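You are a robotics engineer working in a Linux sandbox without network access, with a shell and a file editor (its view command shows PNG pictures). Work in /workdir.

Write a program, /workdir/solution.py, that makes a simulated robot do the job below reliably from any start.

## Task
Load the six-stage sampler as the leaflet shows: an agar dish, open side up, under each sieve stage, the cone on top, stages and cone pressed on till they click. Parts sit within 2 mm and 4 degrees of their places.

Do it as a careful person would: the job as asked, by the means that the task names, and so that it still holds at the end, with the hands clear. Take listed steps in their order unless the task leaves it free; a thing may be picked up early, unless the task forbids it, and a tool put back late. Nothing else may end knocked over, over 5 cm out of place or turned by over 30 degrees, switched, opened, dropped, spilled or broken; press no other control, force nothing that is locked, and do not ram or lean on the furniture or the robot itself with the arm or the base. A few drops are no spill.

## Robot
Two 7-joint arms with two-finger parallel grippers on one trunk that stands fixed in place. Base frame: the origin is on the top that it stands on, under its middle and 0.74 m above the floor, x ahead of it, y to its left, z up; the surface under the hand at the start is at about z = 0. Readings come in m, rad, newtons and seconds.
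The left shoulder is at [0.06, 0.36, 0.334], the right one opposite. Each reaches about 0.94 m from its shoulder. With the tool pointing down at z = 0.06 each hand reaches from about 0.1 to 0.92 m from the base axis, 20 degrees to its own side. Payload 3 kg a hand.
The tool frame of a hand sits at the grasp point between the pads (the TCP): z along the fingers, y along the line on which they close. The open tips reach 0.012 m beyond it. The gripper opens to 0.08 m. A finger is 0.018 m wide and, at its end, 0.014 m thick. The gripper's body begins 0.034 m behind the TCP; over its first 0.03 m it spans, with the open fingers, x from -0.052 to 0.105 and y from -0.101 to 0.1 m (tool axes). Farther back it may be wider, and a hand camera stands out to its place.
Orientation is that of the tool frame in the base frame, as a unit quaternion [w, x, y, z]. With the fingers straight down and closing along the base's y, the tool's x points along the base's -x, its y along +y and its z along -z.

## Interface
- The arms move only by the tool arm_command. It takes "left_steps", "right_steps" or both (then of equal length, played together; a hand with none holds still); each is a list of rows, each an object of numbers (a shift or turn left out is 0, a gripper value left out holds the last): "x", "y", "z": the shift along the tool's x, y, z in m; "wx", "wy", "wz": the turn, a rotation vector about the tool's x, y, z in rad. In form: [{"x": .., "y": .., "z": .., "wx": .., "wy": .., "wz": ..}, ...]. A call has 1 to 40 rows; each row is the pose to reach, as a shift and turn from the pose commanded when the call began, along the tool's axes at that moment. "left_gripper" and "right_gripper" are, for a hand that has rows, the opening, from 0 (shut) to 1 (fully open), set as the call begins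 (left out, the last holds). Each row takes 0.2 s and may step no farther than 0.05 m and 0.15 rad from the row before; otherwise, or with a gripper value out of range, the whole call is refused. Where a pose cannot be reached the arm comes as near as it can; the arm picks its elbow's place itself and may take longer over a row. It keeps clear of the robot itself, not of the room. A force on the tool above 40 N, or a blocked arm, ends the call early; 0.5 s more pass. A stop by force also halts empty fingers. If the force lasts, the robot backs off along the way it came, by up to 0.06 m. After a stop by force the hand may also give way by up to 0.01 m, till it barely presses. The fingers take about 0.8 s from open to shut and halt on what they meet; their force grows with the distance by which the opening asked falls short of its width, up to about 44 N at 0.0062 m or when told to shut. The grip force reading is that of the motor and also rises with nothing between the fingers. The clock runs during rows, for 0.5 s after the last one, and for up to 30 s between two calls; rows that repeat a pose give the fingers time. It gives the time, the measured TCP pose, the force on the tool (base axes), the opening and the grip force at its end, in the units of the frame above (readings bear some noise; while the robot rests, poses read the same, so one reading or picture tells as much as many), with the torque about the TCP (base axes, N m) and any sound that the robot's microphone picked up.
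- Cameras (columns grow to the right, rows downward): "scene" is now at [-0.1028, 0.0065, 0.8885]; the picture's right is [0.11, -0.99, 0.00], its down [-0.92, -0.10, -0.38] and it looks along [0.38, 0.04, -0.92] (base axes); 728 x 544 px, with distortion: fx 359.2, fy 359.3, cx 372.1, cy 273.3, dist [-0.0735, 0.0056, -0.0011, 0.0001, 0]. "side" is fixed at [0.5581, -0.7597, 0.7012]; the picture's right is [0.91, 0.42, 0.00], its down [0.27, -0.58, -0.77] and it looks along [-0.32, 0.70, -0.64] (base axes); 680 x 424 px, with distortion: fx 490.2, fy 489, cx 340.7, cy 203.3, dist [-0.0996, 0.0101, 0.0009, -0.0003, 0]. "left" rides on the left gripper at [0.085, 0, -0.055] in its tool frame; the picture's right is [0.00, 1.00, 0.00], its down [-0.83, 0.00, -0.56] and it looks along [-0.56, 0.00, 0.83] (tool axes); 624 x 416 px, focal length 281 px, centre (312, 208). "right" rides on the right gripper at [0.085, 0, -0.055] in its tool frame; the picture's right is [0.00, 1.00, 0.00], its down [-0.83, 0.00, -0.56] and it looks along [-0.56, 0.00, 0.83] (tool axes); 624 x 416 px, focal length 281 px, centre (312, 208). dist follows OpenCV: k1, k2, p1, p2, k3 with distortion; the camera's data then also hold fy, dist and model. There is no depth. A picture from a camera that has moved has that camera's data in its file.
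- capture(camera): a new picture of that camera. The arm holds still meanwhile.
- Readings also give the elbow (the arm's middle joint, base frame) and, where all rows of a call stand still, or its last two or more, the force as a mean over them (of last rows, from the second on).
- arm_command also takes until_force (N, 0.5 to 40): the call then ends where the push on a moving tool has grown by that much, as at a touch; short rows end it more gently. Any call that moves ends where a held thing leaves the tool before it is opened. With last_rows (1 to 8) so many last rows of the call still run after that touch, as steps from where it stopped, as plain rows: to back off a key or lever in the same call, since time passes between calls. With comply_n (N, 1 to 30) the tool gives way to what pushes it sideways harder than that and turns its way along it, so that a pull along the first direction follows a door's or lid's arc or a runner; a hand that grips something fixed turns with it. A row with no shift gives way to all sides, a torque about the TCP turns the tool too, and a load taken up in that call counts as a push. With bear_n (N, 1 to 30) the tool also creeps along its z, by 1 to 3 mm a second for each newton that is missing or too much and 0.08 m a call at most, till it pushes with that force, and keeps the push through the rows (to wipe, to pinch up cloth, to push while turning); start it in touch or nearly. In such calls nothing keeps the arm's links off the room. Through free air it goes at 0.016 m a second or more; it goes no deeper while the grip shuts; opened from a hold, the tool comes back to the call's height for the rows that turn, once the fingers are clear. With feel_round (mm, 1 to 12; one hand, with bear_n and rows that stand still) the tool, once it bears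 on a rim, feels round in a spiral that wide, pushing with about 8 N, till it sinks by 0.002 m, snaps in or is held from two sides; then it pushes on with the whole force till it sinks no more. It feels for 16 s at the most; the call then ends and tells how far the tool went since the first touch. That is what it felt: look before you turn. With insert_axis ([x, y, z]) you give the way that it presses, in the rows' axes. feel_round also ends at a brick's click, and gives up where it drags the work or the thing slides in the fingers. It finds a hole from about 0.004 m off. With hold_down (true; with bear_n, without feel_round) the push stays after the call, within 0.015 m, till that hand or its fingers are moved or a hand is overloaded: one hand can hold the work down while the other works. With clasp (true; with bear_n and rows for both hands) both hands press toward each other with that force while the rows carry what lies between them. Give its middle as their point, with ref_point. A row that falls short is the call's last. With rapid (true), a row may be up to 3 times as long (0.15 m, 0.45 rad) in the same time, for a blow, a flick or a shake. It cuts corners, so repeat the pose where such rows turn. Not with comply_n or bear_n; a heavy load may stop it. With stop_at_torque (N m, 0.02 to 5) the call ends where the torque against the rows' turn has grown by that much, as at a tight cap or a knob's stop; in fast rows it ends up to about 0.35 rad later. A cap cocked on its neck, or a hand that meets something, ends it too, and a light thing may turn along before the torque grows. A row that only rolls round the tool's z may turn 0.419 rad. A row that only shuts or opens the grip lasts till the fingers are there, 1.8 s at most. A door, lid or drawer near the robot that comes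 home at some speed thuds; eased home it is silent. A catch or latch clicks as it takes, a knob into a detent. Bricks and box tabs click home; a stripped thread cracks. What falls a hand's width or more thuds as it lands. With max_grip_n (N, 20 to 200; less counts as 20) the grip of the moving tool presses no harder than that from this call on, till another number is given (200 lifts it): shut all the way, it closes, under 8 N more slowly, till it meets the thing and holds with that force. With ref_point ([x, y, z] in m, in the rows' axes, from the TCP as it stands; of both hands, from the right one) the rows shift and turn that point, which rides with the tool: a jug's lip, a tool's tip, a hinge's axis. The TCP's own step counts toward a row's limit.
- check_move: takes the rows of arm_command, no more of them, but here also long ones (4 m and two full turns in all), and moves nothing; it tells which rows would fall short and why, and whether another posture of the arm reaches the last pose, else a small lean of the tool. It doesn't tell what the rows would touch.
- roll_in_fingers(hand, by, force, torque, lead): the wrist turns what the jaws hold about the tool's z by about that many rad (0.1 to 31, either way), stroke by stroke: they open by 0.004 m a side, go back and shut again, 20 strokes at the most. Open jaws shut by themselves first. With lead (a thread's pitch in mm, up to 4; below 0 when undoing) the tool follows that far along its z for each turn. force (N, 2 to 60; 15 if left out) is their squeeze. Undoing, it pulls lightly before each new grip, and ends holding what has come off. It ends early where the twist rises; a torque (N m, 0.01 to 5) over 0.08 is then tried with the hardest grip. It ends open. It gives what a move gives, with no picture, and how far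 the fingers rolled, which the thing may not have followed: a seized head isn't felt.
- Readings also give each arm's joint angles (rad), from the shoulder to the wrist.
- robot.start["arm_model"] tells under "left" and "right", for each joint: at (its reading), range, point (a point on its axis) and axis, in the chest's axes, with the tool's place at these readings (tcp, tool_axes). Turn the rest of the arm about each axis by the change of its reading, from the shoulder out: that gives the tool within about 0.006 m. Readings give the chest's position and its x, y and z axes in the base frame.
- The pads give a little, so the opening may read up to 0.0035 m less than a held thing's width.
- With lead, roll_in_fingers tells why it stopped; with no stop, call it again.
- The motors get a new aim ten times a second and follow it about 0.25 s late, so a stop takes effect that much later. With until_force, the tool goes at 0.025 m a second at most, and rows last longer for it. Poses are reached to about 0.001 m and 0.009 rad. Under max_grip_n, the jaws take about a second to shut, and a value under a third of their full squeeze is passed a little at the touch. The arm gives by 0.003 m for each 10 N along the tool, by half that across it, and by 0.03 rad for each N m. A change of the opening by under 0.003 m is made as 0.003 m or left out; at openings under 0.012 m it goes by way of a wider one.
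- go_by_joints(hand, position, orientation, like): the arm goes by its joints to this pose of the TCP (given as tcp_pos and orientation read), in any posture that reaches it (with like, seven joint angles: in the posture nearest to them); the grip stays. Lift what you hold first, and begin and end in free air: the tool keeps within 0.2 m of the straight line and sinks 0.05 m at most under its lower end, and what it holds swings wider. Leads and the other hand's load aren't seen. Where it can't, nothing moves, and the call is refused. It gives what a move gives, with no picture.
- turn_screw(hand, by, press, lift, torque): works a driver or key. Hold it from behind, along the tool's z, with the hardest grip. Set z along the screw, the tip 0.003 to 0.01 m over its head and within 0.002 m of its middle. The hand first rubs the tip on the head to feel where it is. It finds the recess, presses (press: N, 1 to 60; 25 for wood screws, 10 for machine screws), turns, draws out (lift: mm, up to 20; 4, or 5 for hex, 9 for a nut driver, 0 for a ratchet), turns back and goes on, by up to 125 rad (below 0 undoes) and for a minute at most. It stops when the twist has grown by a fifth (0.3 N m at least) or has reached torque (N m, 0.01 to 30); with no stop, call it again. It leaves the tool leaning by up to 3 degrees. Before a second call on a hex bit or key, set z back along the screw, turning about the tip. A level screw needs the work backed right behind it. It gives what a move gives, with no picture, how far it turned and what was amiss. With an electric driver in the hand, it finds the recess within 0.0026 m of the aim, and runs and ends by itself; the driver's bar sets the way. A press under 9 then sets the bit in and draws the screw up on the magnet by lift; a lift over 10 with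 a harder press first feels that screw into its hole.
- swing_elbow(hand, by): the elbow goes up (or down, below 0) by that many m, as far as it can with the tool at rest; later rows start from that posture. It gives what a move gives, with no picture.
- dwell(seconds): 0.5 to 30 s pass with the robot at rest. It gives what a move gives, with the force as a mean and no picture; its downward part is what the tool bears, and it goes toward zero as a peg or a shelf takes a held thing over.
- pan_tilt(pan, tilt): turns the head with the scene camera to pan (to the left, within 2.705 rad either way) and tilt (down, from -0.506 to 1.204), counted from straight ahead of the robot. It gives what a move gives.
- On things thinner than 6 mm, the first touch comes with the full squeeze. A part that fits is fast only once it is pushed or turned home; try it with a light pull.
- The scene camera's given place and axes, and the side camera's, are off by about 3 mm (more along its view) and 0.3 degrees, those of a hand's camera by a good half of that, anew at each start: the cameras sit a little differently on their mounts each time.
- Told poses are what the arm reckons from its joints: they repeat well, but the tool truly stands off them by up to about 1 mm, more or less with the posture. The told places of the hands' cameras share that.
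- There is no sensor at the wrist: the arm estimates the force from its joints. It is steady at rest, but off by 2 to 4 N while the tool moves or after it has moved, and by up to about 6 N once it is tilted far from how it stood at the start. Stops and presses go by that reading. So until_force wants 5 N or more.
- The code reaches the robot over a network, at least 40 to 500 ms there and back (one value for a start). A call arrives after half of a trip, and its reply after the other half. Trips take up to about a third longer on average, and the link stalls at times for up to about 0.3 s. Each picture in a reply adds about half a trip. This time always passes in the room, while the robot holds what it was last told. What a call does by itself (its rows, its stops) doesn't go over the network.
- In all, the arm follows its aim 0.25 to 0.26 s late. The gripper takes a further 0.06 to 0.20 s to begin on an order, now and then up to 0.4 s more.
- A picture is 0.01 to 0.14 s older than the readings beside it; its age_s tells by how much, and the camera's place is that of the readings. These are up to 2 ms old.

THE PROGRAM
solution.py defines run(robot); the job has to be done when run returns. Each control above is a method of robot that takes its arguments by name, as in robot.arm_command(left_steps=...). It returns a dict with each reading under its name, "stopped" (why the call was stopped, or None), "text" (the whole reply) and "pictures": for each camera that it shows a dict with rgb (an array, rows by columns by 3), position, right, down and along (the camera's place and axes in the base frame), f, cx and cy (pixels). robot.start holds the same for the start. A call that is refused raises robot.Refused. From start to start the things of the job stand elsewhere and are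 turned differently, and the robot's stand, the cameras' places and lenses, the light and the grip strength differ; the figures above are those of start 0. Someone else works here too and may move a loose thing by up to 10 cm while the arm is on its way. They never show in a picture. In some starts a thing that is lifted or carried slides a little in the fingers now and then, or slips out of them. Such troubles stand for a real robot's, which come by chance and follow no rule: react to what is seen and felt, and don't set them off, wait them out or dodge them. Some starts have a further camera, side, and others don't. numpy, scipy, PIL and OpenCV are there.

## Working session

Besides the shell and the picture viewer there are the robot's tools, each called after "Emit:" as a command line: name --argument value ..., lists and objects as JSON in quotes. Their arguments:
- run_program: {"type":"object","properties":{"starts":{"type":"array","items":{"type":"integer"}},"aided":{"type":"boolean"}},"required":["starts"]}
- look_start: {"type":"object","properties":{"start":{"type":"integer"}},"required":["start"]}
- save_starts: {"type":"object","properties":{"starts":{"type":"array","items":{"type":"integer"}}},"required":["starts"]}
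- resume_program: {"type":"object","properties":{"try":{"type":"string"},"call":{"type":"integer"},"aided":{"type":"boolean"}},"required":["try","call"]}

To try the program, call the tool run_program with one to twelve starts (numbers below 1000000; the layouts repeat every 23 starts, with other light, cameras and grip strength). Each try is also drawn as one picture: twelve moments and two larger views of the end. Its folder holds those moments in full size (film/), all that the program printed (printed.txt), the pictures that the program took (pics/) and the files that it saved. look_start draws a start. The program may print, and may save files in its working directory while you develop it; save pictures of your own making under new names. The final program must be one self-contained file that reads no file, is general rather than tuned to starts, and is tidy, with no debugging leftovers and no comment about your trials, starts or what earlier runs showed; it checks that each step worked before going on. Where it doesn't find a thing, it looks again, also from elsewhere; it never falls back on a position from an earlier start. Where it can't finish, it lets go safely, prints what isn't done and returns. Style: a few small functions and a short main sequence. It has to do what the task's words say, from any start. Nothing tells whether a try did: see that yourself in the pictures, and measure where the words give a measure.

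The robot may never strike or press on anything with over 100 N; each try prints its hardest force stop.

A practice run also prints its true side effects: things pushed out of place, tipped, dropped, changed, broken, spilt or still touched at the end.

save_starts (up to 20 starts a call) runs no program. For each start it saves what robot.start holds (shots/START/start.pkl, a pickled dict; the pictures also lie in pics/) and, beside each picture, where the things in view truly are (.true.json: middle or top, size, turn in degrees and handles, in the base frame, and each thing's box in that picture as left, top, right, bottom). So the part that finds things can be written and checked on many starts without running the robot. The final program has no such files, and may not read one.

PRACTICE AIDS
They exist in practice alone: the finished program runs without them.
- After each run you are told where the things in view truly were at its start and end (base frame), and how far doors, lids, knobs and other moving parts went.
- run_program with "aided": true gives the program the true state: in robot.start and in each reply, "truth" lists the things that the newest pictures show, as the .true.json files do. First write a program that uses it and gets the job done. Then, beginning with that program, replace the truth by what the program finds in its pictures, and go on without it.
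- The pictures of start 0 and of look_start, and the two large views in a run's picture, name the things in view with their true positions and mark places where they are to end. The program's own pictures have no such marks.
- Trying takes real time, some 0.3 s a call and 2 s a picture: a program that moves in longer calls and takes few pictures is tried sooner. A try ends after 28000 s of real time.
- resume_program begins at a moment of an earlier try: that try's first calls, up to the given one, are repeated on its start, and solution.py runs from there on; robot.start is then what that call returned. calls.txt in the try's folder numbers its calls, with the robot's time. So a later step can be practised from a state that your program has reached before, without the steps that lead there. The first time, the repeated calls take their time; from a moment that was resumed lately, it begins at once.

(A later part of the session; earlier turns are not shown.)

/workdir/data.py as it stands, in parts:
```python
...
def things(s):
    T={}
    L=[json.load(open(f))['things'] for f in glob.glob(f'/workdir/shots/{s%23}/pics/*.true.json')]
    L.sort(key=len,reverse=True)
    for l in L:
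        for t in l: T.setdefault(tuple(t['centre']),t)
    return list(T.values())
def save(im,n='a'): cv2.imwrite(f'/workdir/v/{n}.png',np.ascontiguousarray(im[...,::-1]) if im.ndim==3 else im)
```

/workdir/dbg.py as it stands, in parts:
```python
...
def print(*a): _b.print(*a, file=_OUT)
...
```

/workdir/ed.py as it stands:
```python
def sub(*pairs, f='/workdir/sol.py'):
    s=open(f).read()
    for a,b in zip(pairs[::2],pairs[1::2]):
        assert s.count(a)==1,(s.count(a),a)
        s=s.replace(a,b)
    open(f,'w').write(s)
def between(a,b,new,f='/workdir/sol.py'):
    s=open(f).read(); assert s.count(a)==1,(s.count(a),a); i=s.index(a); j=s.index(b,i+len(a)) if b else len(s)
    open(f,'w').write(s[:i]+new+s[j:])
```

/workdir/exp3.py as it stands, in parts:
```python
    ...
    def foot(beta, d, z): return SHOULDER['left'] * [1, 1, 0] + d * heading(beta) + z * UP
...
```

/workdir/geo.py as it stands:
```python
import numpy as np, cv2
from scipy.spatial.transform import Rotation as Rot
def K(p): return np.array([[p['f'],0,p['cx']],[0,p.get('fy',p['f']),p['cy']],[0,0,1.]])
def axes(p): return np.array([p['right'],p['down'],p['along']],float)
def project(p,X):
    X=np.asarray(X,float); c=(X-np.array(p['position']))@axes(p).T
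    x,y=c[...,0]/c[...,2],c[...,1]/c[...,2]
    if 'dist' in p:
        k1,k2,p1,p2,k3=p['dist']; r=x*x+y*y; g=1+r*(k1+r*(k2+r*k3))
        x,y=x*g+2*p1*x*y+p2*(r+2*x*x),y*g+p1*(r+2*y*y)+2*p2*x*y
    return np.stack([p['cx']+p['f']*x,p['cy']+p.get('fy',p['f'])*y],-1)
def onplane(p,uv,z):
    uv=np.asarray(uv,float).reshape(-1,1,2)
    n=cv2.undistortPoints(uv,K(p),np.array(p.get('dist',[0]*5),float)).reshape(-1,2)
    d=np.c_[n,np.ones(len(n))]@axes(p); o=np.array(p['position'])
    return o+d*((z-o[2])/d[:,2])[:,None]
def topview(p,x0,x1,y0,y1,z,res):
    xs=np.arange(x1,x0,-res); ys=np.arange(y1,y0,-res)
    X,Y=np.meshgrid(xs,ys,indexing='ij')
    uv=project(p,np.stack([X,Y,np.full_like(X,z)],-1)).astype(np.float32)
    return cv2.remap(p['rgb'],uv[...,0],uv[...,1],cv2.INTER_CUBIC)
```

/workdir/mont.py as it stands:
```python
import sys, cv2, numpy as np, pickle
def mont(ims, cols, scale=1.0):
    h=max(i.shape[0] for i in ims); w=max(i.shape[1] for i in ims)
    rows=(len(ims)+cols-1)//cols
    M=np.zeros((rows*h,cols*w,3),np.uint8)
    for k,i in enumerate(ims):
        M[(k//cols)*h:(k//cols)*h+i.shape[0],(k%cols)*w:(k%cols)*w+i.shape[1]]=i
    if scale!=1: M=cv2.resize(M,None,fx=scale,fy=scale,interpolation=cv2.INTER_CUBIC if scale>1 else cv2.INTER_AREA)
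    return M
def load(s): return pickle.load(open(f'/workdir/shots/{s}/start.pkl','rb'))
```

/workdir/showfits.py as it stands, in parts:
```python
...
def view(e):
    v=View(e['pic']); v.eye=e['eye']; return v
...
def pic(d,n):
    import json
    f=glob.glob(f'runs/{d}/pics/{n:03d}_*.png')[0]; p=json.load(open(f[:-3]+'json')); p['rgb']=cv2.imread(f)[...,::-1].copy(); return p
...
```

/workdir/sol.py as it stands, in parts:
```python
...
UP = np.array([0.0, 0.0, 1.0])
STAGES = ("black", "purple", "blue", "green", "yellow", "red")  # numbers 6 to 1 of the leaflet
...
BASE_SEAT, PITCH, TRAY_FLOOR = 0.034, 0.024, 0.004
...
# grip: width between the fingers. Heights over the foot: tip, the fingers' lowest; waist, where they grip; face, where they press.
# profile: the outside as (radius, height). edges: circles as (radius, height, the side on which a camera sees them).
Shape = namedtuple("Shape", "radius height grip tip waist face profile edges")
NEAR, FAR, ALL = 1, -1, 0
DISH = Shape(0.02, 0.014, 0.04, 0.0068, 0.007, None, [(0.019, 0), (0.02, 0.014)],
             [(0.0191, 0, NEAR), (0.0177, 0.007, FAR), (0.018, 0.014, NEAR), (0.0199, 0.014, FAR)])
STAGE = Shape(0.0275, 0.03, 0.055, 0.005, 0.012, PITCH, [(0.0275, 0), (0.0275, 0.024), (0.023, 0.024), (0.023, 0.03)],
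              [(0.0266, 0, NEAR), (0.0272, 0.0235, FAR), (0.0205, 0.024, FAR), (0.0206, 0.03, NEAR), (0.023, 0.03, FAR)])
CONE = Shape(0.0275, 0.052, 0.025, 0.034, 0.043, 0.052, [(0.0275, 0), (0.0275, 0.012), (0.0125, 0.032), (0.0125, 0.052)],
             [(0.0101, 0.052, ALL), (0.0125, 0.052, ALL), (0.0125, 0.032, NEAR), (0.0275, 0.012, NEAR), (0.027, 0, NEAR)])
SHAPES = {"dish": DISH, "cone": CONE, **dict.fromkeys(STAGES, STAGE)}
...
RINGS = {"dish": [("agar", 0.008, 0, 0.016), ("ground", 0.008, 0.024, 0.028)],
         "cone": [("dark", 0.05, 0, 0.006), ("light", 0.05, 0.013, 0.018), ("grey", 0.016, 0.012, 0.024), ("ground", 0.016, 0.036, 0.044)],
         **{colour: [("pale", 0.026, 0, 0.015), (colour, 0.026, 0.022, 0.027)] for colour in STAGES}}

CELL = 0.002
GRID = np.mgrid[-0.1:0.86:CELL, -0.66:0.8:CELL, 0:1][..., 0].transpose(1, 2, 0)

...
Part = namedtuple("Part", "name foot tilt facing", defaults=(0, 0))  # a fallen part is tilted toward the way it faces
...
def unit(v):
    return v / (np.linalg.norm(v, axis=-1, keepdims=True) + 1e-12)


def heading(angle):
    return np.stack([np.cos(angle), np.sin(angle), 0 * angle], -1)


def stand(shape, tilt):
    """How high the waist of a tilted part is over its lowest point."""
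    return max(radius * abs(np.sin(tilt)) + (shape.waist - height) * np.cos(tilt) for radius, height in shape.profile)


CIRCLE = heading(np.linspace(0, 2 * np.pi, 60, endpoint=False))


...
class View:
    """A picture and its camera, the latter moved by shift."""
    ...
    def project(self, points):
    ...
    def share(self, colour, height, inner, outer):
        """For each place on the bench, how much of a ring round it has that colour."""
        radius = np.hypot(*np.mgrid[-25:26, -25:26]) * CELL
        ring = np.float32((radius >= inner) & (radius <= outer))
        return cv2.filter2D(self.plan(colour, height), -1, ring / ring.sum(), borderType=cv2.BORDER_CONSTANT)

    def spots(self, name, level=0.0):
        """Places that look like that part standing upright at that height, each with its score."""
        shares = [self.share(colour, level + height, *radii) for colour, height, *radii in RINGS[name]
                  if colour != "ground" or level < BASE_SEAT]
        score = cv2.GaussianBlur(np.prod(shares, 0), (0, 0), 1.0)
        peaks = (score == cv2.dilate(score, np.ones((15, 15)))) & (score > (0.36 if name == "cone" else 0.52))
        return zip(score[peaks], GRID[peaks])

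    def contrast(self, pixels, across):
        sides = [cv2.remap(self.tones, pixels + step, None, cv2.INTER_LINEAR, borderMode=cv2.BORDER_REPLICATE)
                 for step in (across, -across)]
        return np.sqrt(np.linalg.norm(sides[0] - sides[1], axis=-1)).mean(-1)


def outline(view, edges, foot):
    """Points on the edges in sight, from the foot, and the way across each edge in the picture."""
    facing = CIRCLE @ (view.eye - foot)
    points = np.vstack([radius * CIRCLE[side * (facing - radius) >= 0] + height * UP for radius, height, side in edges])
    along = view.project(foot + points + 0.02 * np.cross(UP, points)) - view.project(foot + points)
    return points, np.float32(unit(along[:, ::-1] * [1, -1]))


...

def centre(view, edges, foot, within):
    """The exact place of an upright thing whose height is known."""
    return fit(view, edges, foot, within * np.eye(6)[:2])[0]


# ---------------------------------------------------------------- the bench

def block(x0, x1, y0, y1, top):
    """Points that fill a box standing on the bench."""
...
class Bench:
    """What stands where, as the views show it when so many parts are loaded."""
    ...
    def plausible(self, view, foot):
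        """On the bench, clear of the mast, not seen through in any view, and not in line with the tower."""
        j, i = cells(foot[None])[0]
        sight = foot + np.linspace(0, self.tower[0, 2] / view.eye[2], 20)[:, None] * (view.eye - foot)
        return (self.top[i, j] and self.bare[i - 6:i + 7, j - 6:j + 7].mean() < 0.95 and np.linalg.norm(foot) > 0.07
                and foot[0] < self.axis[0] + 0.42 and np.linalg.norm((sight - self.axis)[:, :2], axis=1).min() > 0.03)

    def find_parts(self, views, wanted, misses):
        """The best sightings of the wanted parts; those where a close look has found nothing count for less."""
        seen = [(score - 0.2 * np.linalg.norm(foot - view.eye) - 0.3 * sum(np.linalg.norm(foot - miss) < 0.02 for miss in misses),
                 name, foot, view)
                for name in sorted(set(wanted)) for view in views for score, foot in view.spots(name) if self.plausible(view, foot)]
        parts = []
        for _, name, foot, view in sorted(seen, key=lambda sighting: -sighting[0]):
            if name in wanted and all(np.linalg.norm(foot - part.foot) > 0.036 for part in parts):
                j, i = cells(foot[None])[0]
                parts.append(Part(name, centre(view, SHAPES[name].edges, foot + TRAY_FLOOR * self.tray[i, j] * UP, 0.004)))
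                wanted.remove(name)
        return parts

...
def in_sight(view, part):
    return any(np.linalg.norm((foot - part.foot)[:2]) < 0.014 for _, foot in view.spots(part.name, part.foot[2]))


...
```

```bash
cd /workdir && cat dbg.py && cat lg.py && cat showfits.py && cat ed.py && cat off.py && cat t.py && cat exp7.py && ls runs | tail -30
```

```text
# ================= development only
import pickle as _pk
_LOG = []
np.set_printoptions(precision=2, suppress=True, linewidth=200)
_fit, _run = fit, run
_S = {}
def fit(view, edges, foot, freedom, *a, **k):
    r = _fit(view, edges, foot, freedom, *a, **k)
    import sys
    f = sys._getframe(1); who = f.f_code.co_name
    if who == 'centre': who = f.f_back.f_code.co_name
    if who not in ('find_parts',):
        t = view.picture.get('truth'); e = ''
        if t and who != 'calibrate':
            t = min(t, key=lambda t: np.linalg.norm(np.array(t['centre']) - r[0] - [0, 0, t['size'][2] / 2]) + 0.02 * (abs(t['size'][2] - max(x[1] for x in edges)) > 0.007))
            e = f"true-fit {(np.array([*t['centre'][:2], t['foot_top_z'][0]]) - r[0]) * 1000} tilt {t['tilt']}"
        print(f"  fit {who} pic{view.picture.get('n')} d{(r[0] - foot) * 1000} turn {np.degrees(np.linalg.norm(r[1])):.1f} sc {r[2]:.2f} {e}")
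        p = {k: v for k, v in view.picture.items() if k != 'rgb'}
        _LOG.append(dict(who=who, pic=p, png=cv2.imencode('.png', view.picture['rgb'])[1], eye=view.eye, edges=edges, foot=foot, freedom=freedom, out=r))
    return r
class _Spy:
    def __init__(s, r): s.r = r; s.n = 0
    def __getattr__(s, k):
        f = getattr(s.r, k)
        if k in ('start', 'Refused'): return f
        def g(**a):
            rep = f(**a); s.n += 1
            if k == 'capture':
                for p in rep['pictures'].values(): p['truth'] = rep.get('truth'); p['n'] = s.n
            if k == 'check_move' and 'short' in rep['text']: print('  check', rep['text'][:130])
            if k != 'arm_command' and rep.get('heard'): print('HEARD in', k, rep['heard'])
            if k == 'go_by_joints': print(f"  j{s.n} t{rep['time_s']}", np.array(rep[a['hand'] + '_joint angles']), rep['stopped'] or '')
            if k == 'arm_command':
                h = 'left' if 'left_steps' in a else 'right'; F = np.array(rep[h + '_wrist_force'])
                if rep['stopped'] or rep.get('heard') or np.linalg.norm(F) > 7 or a.get(h + '_gripper') == 0:
                    print(f"  c{s.n} t{rep['time_s']} {h} {np.array(rep[h + '_tcp_pos']) * 1000} F{F} o{rep[h + '_opening']} q3 {rep[h + '_joint angles'][2]}", (rep['stopped'] or '')[11:85], '|', rep.get('heard') or '')
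            return rep
        return g
def _wrap(name, show):
    f = globals()[name]
    def g(*a, **k):
        try: r = f(*a, **k)
        except Setback as e: print('!!', name, e); raise
        t = show(a, r)
        if t: print(name, t)
        return r
    globals()[name] = g
_wrap('calibrate', lambda a, r: f"{a[0].hand} mount {a[0].mount * 1000} axis {a[0].axis * 1000}")
_wrap('plan_move', lambda a, r: f"{a[2].name} {a[2].foot * 1000} " + (f"{r.arm.hand} twist {r.take[3] - bearing(r.arm.hand, r.take):.2f} lean {r.take[4]} to {r.target * 1000}" if r else 'NONE'))
_wrap('seen_hold', lambda a, r: r is not a[2] and f"SLID {(np.array(r) - a[2]) * [57.3, 1000, 1000]}")
_wrap('plan_room', lambda a, r: f"for {a[2].name}: {r and r.part.name}")
def run(robot):
    try:
        _run(_Spy(robot))
        T = {tuple(t['centre']): t for c in ('scene', 'left', 'right') for t in robot.capture(camera=c).get('truth') or []}.values()
        P = [t for t in T if t['name'][-4:] in ('tage', 'cone', 'dish')]
        print('END', [(t['name'][-4], round((t['foot_top_z'][0] - .034) * 1000 + 12) % 24 - 12, t['tilt']) for t in P if t['tilt'] > 1 or round((t['foot_top_z'][0] - .034) * 1000) % 24], len(P), P and np.ptp([t['centre'][:2] for t in P], axis=0) * 1000)
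    finally: _pk.dump(_LOG, open('fits.pkl', 'wb'))
import builtins as _b, io as _io
_OUT = _io.StringIO()
def print(*a): _b.print(*a, file=_OUT)
_run2 = run
def run(robot):
    try: _run2(robot)
    finally:
        t = _OUT.getvalue(); open('log.txt', 'w').write(t)
        _b.print('\n'.join(l[:150] for l in t.splitlines() if not l.startswith(('  ', 'plan_move', 'calibrate', '!!')))[-700:])
import sys,re
# compact view of a log: calls as n:z/Fx,Fy,Fz
d=sys.argv[1]; lo=int(sys.argv[2]) if len(sys.argv)>2 else 0; hi=int(sys.argv[3]) if len(sys.argv)>3 else 1e9; only=len(sys.argv)>4
out=[]; n=0
for l in open(f'runs/{d}/log.txt'):
    m=re.match(r'\s+c(\d+) t([\d.]+) (\w+) \[(.*?)\] F\[(.*?)\] o(\S+) q3 \S+ (.*)\| (.*)',l)
    if m:
        n=int(m[1]); p=[float(x) for x in m[4].split()]; F=[round(float(x)) for x in m[5].split()]
        if lo<=n<=hi and (not only or m[8].strip() or m[7].strip()): out.append(f"{n}:{p[2]:.1f}/{F[0]},{F[1]},{F[2]}"+(f"<{m[8].strip()}>" if m[8].strip() else '')+('!' if m[7].strip() else ''))
    elif lo<=n<=hi and not l.startswith('  '): out.append('\n'+l.strip()[:75]+'\n')
print(' '.join(out).replace('\n \n','\n'))
import sys, glob
from off import *
def entries(d):
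    L=pickle.load(open(glob.glob(f'runs/{d}/fits.pkl')[0],'rb'))
    for e in L:
        e['pic']['rgb']=cv2.imdecode(e['png'],1)
    return L
def view(e):
    v=View(e['pic']); v.eye=e['eye']; return v
def draw(v,edges,origin,rot=np.zeros(3),size=300,half=0.04,txt=''):
    mid=origin+np.mean([e[1] for e in edges])*UP
    c=v.project(mid); h=v.picture['f']*half/((mid-v.eye)@v.axes[2]); k=size/(2*h)
    M=np.array([[k,0,size/2-k*c[0]],[0,k,size/2-k*c[1]]]); im=cv2.warpAffine(v.picture['rgb'],M,(size,size),flags=cv2.INTER_CUBIC)
    P=outline(v,edges,origin)[0]
    for u in v.project(origin+Rotation.from_rotvec(rot).apply(P)): cv2.circle(im,tuple(np.round((M[:,:2]@u+M[:,2])*8).astype(int).tolist()),6,(255,0,0),-1,cv2.LINE_AA,3)
    cv2.putText(im,txt,(2,14),0,0.5,(0,255,0),1)
    return im
def show(L,cols=6,size=300):
    save(mont([draw(view(e),e['edges'],e['out'][0],e['out'][1],size,0.03 if max(x[1] for x in e['edges'])<0.02 else 0.04,f"{e['who']} {e['pic']['n']}") for e in L],cols))
if __name__=='__main__':
    L=entries(sys.argv[1]); n=[int(a) for a in sys.argv[2:]]
    show([e for e in L if (e['pic']['n'] in n if n else e['who']!='calibrate')])
def pic(d,n):
    import json
    f=glob.glob(f'runs/{d}/pics/{n:03d}_*.png')[0]; p=json.load(open(f[:-3]+'json')); p['rgb']=cv2.imread(f)[...,::-1].copy(); return p
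def overlay(b,p):
    v=View(p); im=p['rgb'].copy()
    for u in v.project(b.fixtures[b.fixtures[:,2]<0.1][::3]): cv2.circle(im,tuple(np.int32(u).tolist()),0,(255,0,0),-1)
    for q in b.parts: cv2.putText(im,q.name[:3],tuple(np.int32(v.project(q.foot)).tolist()),0,0.4,(0,255,0),1)
    return im
def sub(*pairs, f='/workdir/sol.py'):
    s=open(f).read()
    for a,b in zip(pairs[::2],pairs[1::2]):
        assert s.count(a)==1,(s.count(a),a)
        s=s.replace(a,b)
    open(f,'w').write(s)
def between(a,b,new,f='/workdir/sol.py'):
    s=open(f).read(); assert s.count(a)==1,(s.count(a),a); i=s.index(a); j=s.index(b,i+len(a)) if b else len(s)
    open(f,'w').write(s[:i]+new+s[j:])
from data import survey, things, load, topview, mont, save, pickle
from sol import *
import sol, time
np.set_printoptions(precision=2,suppress=True,linewidth=200)
def truth(s):
    return [({'dish':'dish','cone':'cone','tage':'stage'}[t['name'][-4:]],np.array([*t['centre'][:2],t['foot_top_z'][0]])) for t in things(s) if t['name'][-4:] in ('dish','cone','tage')]
if __name__=='__main__':
  B=pickle.load(open('bases.pkl','rb')); out={}
  for s in range(23):
    t0=time.time(); V=[View(p) for p in survey(s)]; b=Bench(V,0); T=truth(s); out[s]=b
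    e=sorted((round(1000*min(np.linalg.norm(p.foot-c) for k,c in T if k==('stage' if p.name in STAGES else p.name))),p.name) for p in b.parts)
    tr=[np.array(t['centre'][:2]) for t in things(s) if t['name']=='dish tray']; lf=[np.array(t['centre'][:2]) for t in things(s) if t['name']=='leaflet']
    print(s,len(b.parts),e[6][0],e[-2:],'axis',((b.axis[:2]-B[s][:2])*1000).round(),'tray',[((GRID[b.tray>0].mean(0)[:2]-c)*1000).round() for c in tr],'leaf',((b.fixtures[-len(LEAFLET[0]):].mean(0)[:2]-lf[0])*1000).round(),round(time.time()-t0,1))
  pickle.dump(out,open('/tmp/benches.pkl','wb'))
from off import *
import sys
B=pickle.load(open('/tmp/benches.pkl','rb'))
class A:
    def __init__(s,h): s.hand=h; s.pose=LOOKOUTS[h][0]
    def can_follow(s,p): return True
    def failed_near(s,p): return 0
arms=[A('left'),A('right')]
for s in [int(a) for a in sys.argv[1:]] or range(23):
    b=B[s]; line=''; t0=time.time()
    for a in arms: a.axis=b.axis
    for it in range(8):
        cramped = (part for part in b.parts if not plan_move(arms, b.at_turn_of(part), part))
        r = next(filter(None, (plan_room(arms, b, part) for part in cramped)), None)
        if not r: break
        p=r.part; b.parts=[q for q in b.parts if q is not p]+[Part(p.name,r.target)]; line+=f'<{r.arm.hand[0]}{r.take[4]*10:.0f} {p.name} {p.foot[:2]}->{r.target[:2]}>'
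    for k,name in enumerate(ORDER):
      b.loaded=k
      for it in range(5):
        ps=sorted((p for p in b.parts if p.name==name),key=lambda p:np.linalg.norm(p.foot-b.axis))
        b.margin=MARGINS[0]
        try: r=plan_anyhow(arms,b,ps)
        except Setback: r=None
        p=r.part if r else ps[0]
        if r:
            g=clearance(r.arm.hand,r.take[None],jaws(SHAPES[p.name],b.margin),b.obstacles([p]))
            line+=f' {r.arm.hand[0]}{r.take[4]*10:.0f}'+(f'(g{g*1000:.0f})' if g<0.005 else '')
        else: line+=f' NONE[{name} {p.foot[:2]}]'
        b.parts=[q for q in b.parts if q is not p]
        if not r or r.target[2]>0.02: break
        b.parts.append(Part(p.name,r.target)); line+=f'[{p.name} {p.foot[:2]}->{r.target[:2]}]'
    print(s,line,round(time.time()-t0))
import pickle
def _run(robot):
    global RIGHTING_LEAN
    rig = Rig(robot); rig.sampler = find_sampler(rig); L, R = rig.arms; SV = []
    def topple(arm, name, dist, bear, twist, twice=False, lean2=-0.6, drop=0.0):
        global RIGHTING_LEAN
        RIGHTING_LEAN = lean2
        bench = rig.survey(); shape = SHAPES[name]
        for part in [p for p in bench.parts if p.name == name]:
            ob = bench.obstacles([part]); hold = fresh_hold(shape, 0.92)
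            st = stations(arm.hand, part.foot, hold, shape.grip + 0.01, ob)
            if st and all(np.linalg.norm(part.foot - q) > 0.06 for q in done): break
        else: return print('no station', name)
        pick(arm, bench, part, st[0][1]); arm.move(lifted(arm.pose, HOVER))
        place = np.r_[SHOULDER[arm.hand][:2], 0] + dist * heading(bear); done.append(place)
        pose = lifted(holding(place, bear + twist, righted(shape, hold, 1e-6)), drop)
        arm.travel(lifted(pose, HOVER), ob, 0.03); arm.move(lifted(pose, 0.02)); arm.lower(pose); let_go(arm, shape)
        if twice:
            hold = fresh_hold(shape, 0.92, -np.pi / 2); pose = holding(place, bear + twist, hold)
            arm.travel(lifted(pose, HOVER), ob); arm.move(lifted(pose, 0.03)); arm.lower(pose); arm.grip(0); arm.move(lifted(pose, HOVER))
            pose = holding(place, bear + twist, righted(shape, hold, -np.pi / 2))
            arm.travel(lifted(pose, HOVER), ob, 0.03); arm.move(lifted(pose, 0.02)); arm.lower(pose); let_go(arm, shape)
        withdraw(arm, ob)
    done = []
    for job in ((L, 'black', .46, .75, -1.5, True), (L, 'yellow', .47, .4, -1.2), (L, 'blue', .3, .6, -2.0, True), (L, 'green', .33, 1.2, -2.2), (L, 'red', .45, -0.05, 1.2),
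                (L, 'cone', .42, -.45, -1.5), (R, 'dish', .5, -.2, 1.5, False, -1.0, 0.045), (R, 'dish', .3, -.4, 1.8, False, -0.8, 0.028)):
        try: topple(*job)
        except Setback as e:
            print(job[1], e)
            with suppress(Setback): let_go(job[0], STAGE); job[0].move(lifted(job[0].pose, 0.15)); job[0].move(LOOKOUTS[job[0].hand][0])
    rig.survey(3)
019_start11
019_start2
019_start22
019_start5
019_start6
020_start0
021_start22
022_start22
023_start22
024_start22
025_start22
026_start22
027_start1
027_start2
027_start22
027_start3
027_start4
027_start5
028_start2
029_start2
030_start2
031_start2
032_start22
033_start2
034_start2
035_start2
036_start22
037_start22
038_start3
039_start3
```

```bash
cd /workdir && tail -3 runs/039_start3/log.txt | cut -c1-600; cat data.py; ls runs/039_start3 runs/027_start4 runs/019_start11; ls runs/027_start4/pics | tail -24; ls runs/019_start11/pics | tail -24
```

```text
  c222 t339.3 right [ 186.  -104.6   21.2] F[-1.9 -0.3  0.8] o0.0382 q3 0.428  | 
  j245 t380.0 [ 0.14 -0.27  0.02  2.06  0.1   1.94  0.17] 
END [('d', -10, 0), ('d', -10, 0), ('d', -10, 0), ('d', -6, 0), ('d', -10, 0), ('d', -6, 0), ('t', -6, 0), ('t', -10, 0), ('t', -10, 0), ('t', -6, 0), ('t', -10, 0), ('t', 3, 90), ('c', -11, 111)] 13 [ 316. 1130.]
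import pickle, glob, json, numpy as np, cv2
from mont import mont, load
from geo import *
def survey(s):
    pics,_,_=pickle.load(open(glob.glob(f'/workdir/runs/00[78]_start{23+s%23}/survey.pkl')[0],'rb'))
    return [p for c,p,t in pics[:3]]
def things(s):
    T={}
    L=[json.load(open(f))['things'] for f in glob.glob(f'/workdir/shots/{s%23}/pics/*.true.json')]
    L.sort(key=len,reverse=True)
    for l in L:
        for t in l: T.setdefault(tuple(t['centre']),t)
    return list(T.values())
def save(im,n='a'): cv2.imwrite(f'/workdir/v/{n}.png',np.ascontiguousarray(im[...,::-1]) if im.ndim==3 else im)
runs/019_start11:
calls.txt
film
film.png
fits.pkl
log.txt
pics
printed.txt
solution.py

runs/027_start4:
calls.txt
film
film.png
fits.pkl
log.txt
pics
printed.txt
solution.py

runs/039_start3:
calls.txt
film
film.png
fits.pkl
log.txt
pics
printed.txt
solution.py
173_right.json
173_right.png
174_scene.json
174_scene.png
176_left.json
176_left.png
178_left.json
178_left.png
181_left.json
181_left.png
183_right.json
183_right.png
185_right.json
185_right.png
187_right.json
187_right.png
188_scene.json
188_scene.png
189_scene.json
189_scene.png
190_left.json
190_left.png
191_right.json
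191_right.png
406_right.json
406_right.png
407_scene.json
407_scene.png
409_left.json
409_left.png
411_left.json
411_left.png
413_left.json
413_left.png
415_right.json
415_right.png
417_right.json
417_right.png
419_right.json
419_right.png
420_scene.json
420_scene.png
421_scene.json
421_scene.png
422_left.json
422_left.png
423_right.json
423_right.png
```

```bash
cd /workdir && python -c "
from showfits import *
save(mont([pic('039_start3',n)['rgb'] for n in (268,270,272,274,276,278)],3))
"
```

```text
(no output)
```

View /workdir/v/a.png

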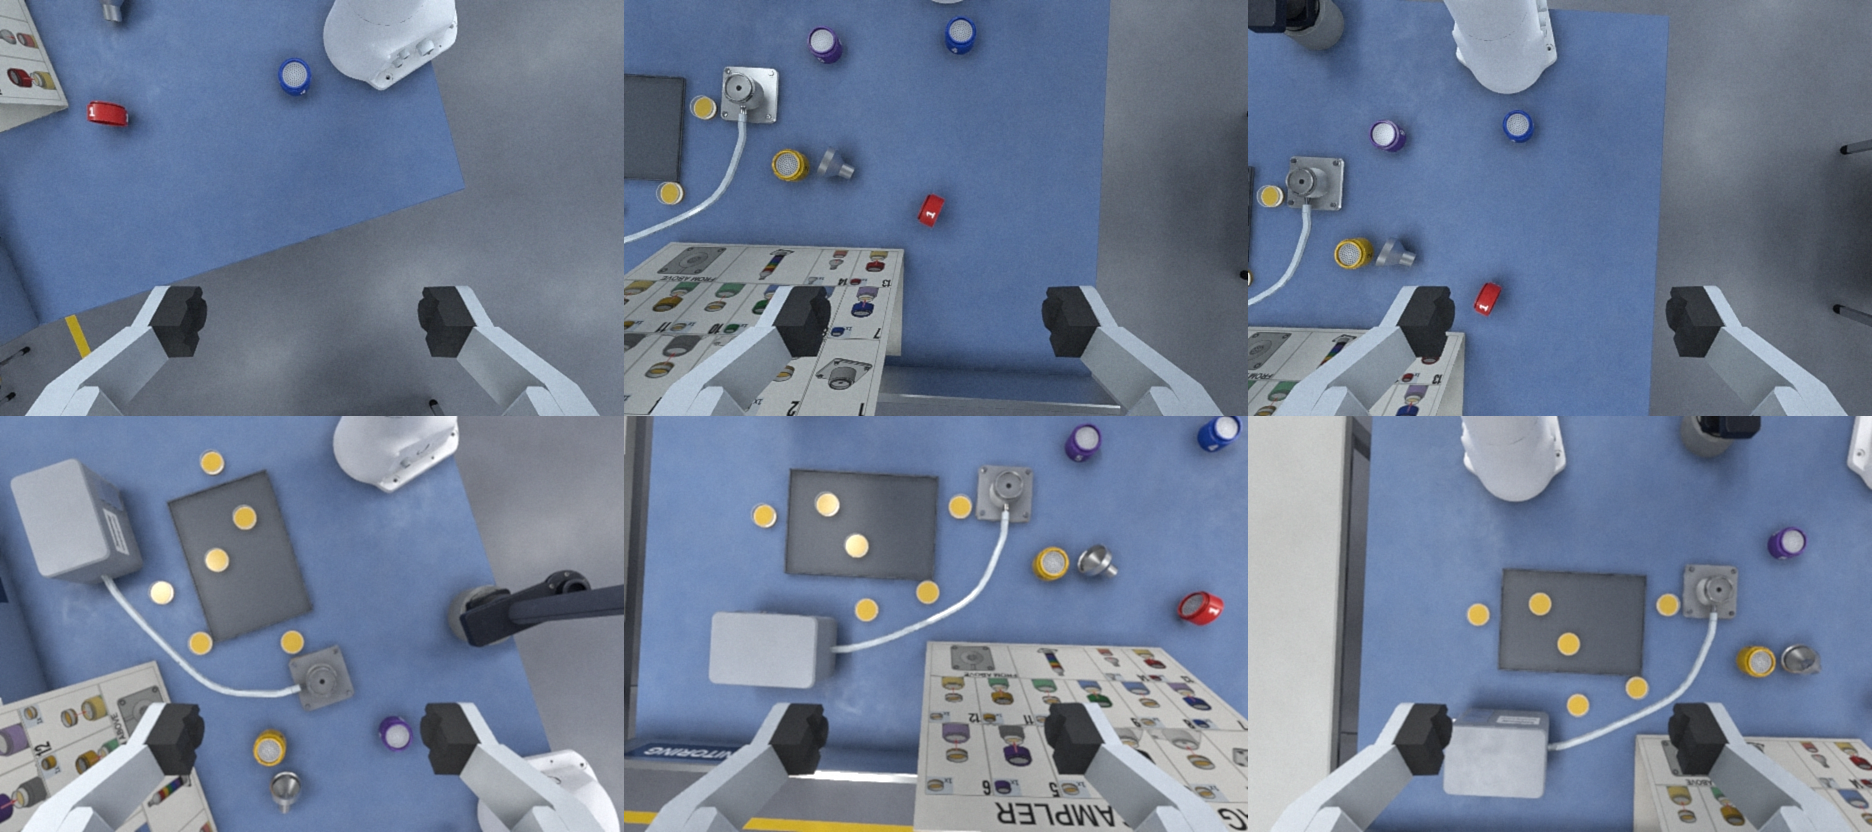

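```bash
cd /workdir && cat > fal.py <<'E'
from showfits import *
def crop(p,c,half=0.05,size=200):
    v=View(p); u=v.project(np.array(c)); h=p['f']*half/max((c-v.eye)@v.axes[2],0.05); k=size/(2*h)
    return cv2.warpAffine(p['rgb'],np.array([[k,0,size/2-k*u[0]],[0,k,size/2-k*u[1]]]),(size,size),flags=cv2.INTER_CUBIC)
CASES=[('027_start4',(176,178,181,183,185,187,188),'black',[.506,.371,.015]),('019_start11',(409,411,413,415,417,419,420),'green',[.463,.225,.015]),
       ('039_start3',(268,270,272,274,276,278,281),'red',[.510,.331,.027]),('039_start3',(268,270,272,274,276,278,281),'cone',[.436,.168,.02])]
if __name__=='__main__':
    save(mont([crop(pic(d,n),np.array(c)) for d,ns,_,c in CASES for n in ns],7))
E
python fal.py
```

```text
(no output)
```

View /workdir/v/a.png

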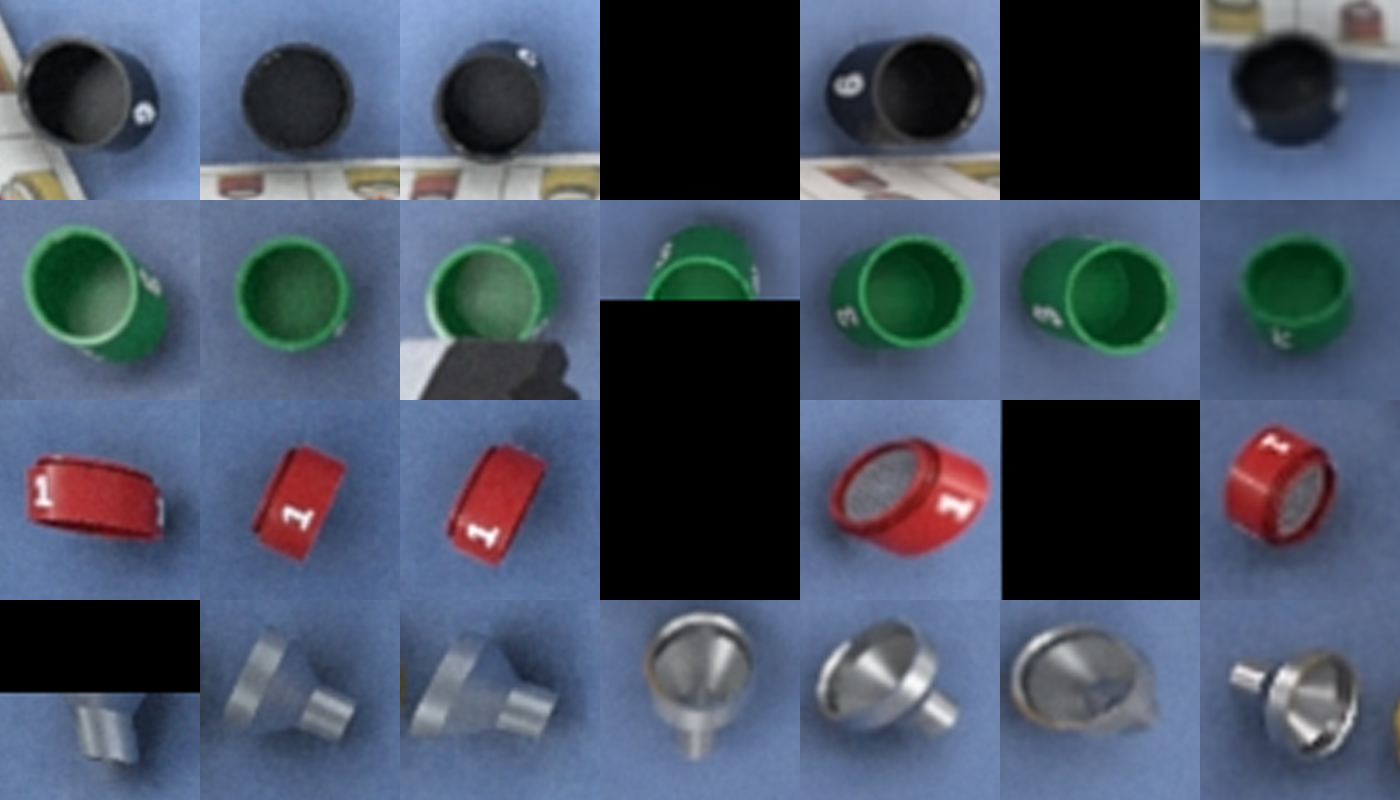

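```bash
cd /workdir && cp sol.py sol_v4.py && python - <<'E'
from ed import *
sub('''# profile: the outside as (radius, height). edges: circles as (radius, height, the side on which a camera sees them).
Shape = namedtuple("Shape", "radius height grip tip waist face profile edges")''',
'''# tilts: at which it can lie when it has fallen. profile: the outside as (radius, height).
# edges: circles as (radius, height, the side on which a camera sees them).
Shape = namedtuple("Shape", "radius height grip tip waist face tilts profile edges")''',
'0.007, None, [(0.019, 0)', '0.007, None, (1.5, np.pi), [(0.019, 0)',
'0.012, PITCH, [(0.0275, 0)', '0.012, PITCH, (np.pi / 2, np.pi),\n              [(0.0275, 0)',
'0.043, 0.052, [(0.0275, 0)', '0.043, 0.052, (1.93,),\n             [(0.0275, 0)',
'''for colour in STAGES}}

CELL''','''for colour in STAGES}}
COLOURS = {"dish": "agar", "cone": "grey", **{colour: colour for colour in STAGES}}

CELL''',
'''CIRCLE = heading(np.linspace(0, 2 * np.pi, 60, endpoint=False))
''','''def skin(shape, tilt):
    """Points on the outside of a part that is tilted toward x, from its waist."""
    rings = [radius * CIRCLE[::3] + (height - shape.waist) * UP for radius, height in shape.profile]
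    return Rotation.from_euler("Y", tilt).apply(np.vstack(rings))


CIRCLE = heading(np.linspace(0, 2 * np.pi, 60, endpoint=False))
''')
between('    def spots(self','    def contrast','''    def spots(self, rings, level=0.0):
        """Places that look like a thing with those rings standing at that height, each with its score."""
        shares = [self.share(colour, level + height, *radii) for colour, height, *radii in rings
                  if colour != "ground" or level < BASE_SEAT]
        score = cv2.GaussianBlur(np.prod(shares, 0), (0, 0), 1.0)
        peaks = (score == cv2.dilate(score, np.ones((15, 15)))) & (score > 0.68 - 0.08 * len(rings))
        return zip(score[peaks], GRID[peaks])

    def cover(self, colour, points):
        """For each set of points, how much of it has that colour."""
        return cv2.remap(self.masks[colour], self.project(points), None, cv2.INTER_LINEAR).mean(-1)

''')
between('def fit(view','def centre(','''def search(score, count):
    """So many numbers between about -1 and 1 that score highest, and their score."""
    random = np.random.default_rng(0)
    tries = random.uniform(-1, 1, (3000, count)) * random.random((3000, 1)) ** 0.5
    for spread in 0.05 * 0.75 ** np.arange(12):
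        best = tries[np.argsort(-score(tries))[:20]]
        a, b, c = best[random.integers(20, size=(3, 200))]
        tries = np.vstack([best, a + (b - c) * random.choice([0, 0.5], (200, 1)) + random.normal(0, spread, a.shape)])
    return best[0], score(best[:1])[0]


def fit(view, edges, foot, freedom):
    """Move the edges onto those in the picture; each row of freedom is a largest [shift, turn] to try.

    Gives the foot's place, the turn and the contrast there.
    """
    points, across = outline(view, edges, foot)

    def score(tries):
        moves = tries @ freedom
        turned = points @ Rotation.from_rotvec(-moves[:, 3:]).as_matrix()
        return view.contrast(view.project(foot + moves[:, None, :3] + turned), across)

    best, contrast = search(score, len(freedom))
    return foot + best @ freedom[:, :3], best @ freedom[:, 3:], contrast


''')
sub('''

# ---------------------------------------------------------------- the bench''','''

def lying(views, name, foot, tilt):
    """How a part with that tilt best fills a patch of its colour near foot, in the three clearest views; gives (score, part)."""
    shape, colour = SHAPES[name], COLOURS[name]
    points = skin(shape, tilt)
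    inner, outer = points + np.multiply.outer([-0.001, 0.006], unit(points - points.mean(0))) + stand(shape, tilt) * UP

    def score(tries):
        places = foot + 0.03 * (tries * [1, 1, 0])[:, None]
        turns = Rotation.from_rotvec(-5 * tries * UP).as_matrix()
        fills = [view.cover(colour, places + inner @ turns) - 0.5 * view.cover(colour, places + outer @ turns) for view in views]
        return np.sort(fills, 0)[-3:].mean(0)

    best, fill = search(score, 3)
    return fill, Part(name, foot + 0.03 * best * [1, 1, 0], tilt, 5 * best[2])


# ---------------------------------------------------------------- the bench''',
'view.spots(name) if','view.spots(RINGS[name]) if','view.spots(part.name, part','view.spots(RINGS[part.name], part')
E
cat > fal2.py <<'E'
from fal import *
ims=[]
for d,ns,name,c in CASES:
    V=[View(pic(d,n)) for n in ns]; t0=time.time(); b=Bench(V,{'black':1,'green':7}.get(name,0))
    print(name,c,[(p.name,p.foot[:2]) for p in b.parts if p.name==name])
    rings=[(COLOURS[name],0.02,0,0.012),("ground",0.02,0.042,0.05)]
    S=sorted(((s,f) for v in V for s,f in v.spots(rings) if b.plausible(v,f)),key=lambda x:-x[0]); K=[]
    for s,f in S:
        if all(np.linalg.norm(f-g)>0.03 for _,g in K): K.append((s,f))
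    print(len(S),len(K),[(round(float(s),2),f[:2]) for s,f in K[:6]])
    R=sorted((lying(V,name,f,t) for s,f in K[:6]+[(0,np.r_[c[:2],0])] for t in SHAPES[name].tilts),key=lambda r:-r[0])
    for s,p in R[:5]: print('  ',round(float(s),3),p.foot*1000,round(p.tilt,2),round(p.facing,2))
    print(time.time()-t0)
    p=R[0][1]; sh=SHAPES[name]; P=p.foot+stand(sh,p.tilt)*UP+Rotation.from_rotvec(p.facing*UP).apply(skin(sh,p.tilt))
    for v in V:
        q=dict(v.picture); im=q['rgb']=q['rgb'].copy(); im[...,1]=np.maximum(im[...,1],v.masks[COLOURS[name]]*200)
        for u in v.project(P): cv2.circle(im,tuple(np.int32(np.round(u)).tolist()),0,(255,0,0),-1)
        ims.append(crop(q,np.array(c),size=150))
save(mont(ims,7))
E
python fal2.py; python -c "
from data import *
print({t['tilt'] for s in range(23) for t in things(s) if t['name'][-4:] in ('dish','tage','cone')})"
```

```text
black [0.506, 0.371, 0.015] []
23 15 [(0.98, array([0.49, 0.37])), (0.9, array([0.54, 0.67])), (0.76, array([ 0.51, -0.06])), (0.7, array([ 0.44, -0.63])), (0.7, array([ 0.63, -0.62])), (0.7, array([ 0.48, -0.62]))]
   0.718 [506.32 368.33   0.  ] 3.14 -1.9
   0.718 [506.37 368.26   0.  ] 3.14 -4.42
   0.655 [502.44 373.82   0.  ] 1.57 -0.74
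   0.655 [502.43 373.83   0.  ] 1.57 -0.74
   0.402 [545.44 674.44   0.  ] 1.57 -1.7
8.92935562133789
green [0.463, 0.225, 0.015] []
10 1 [(1.0, array([0.46, 0.22]))]
   0.711 [460.55 222.51   0.  ] 3.14 -6.4
   0.711 [460.41 222.43   0.  ] 3.14 1.15
   0.642 [461.12 225.51   0.  ] 1.57 -2.92
   0.642 [461.01 225.57   0.  ] 1.57 -2.91
5.97178316116333
red [0.51, 0.331, 0.027] []
5 1 [(1.0, array([0.51, 0.33]))]
   0.627 [510.6  333.15   0.  ] 1.57 -2.06
   0.627 [510.64 333.19   0.  ] 1.57 -2.06
   0.387 [510.62 342.26   0.  ] 3.14 2.22
   0.386 [510.69 342.28   0.  ] 3.14 -3.13
6.690284490585327
cone [0.436, 0.168, 0.02] [('cone', array([ 0.3 , -0.15]))]
179 55 [(1.0, array([0.2 , 0.38])), (1.0, array([0.22, 0.15])), (1.0, array([0.43, 0.16])), (1.0, array([0.43, 0.08])), (0.99, array([ 0.51, -0.25])), (0.95, array([ 0.43, -0.37]))]
   0.626 [440.94 180.69   0.  ] 1.93 1.14
   0.626 [440.91 180.73   0.  ] 1.93 1.14
   0.584 [ 429.16 -376.      0.  ] 1.93 -0.72
   0.459 [440.15  96.98   0.  ] 1.93 1.13
   0.437 [192.13 380.01   0.  ] 1.93 -2.23
7.6999711990356445
{0}/workdir/sol.py:307: RuntimeWarning: Mean of empty slice.
  return (self.top[i, j] and self.bare[i - 6:i + 7, j - 6:j + 7].mean() < 0.95 and np.linalg.norm(foot) > 0.07
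numpy/_core/_methods.py:144: RuntimeWarning: invalid value encountered in divide
  ret = ret.dtype.type(ret / rcount)
```

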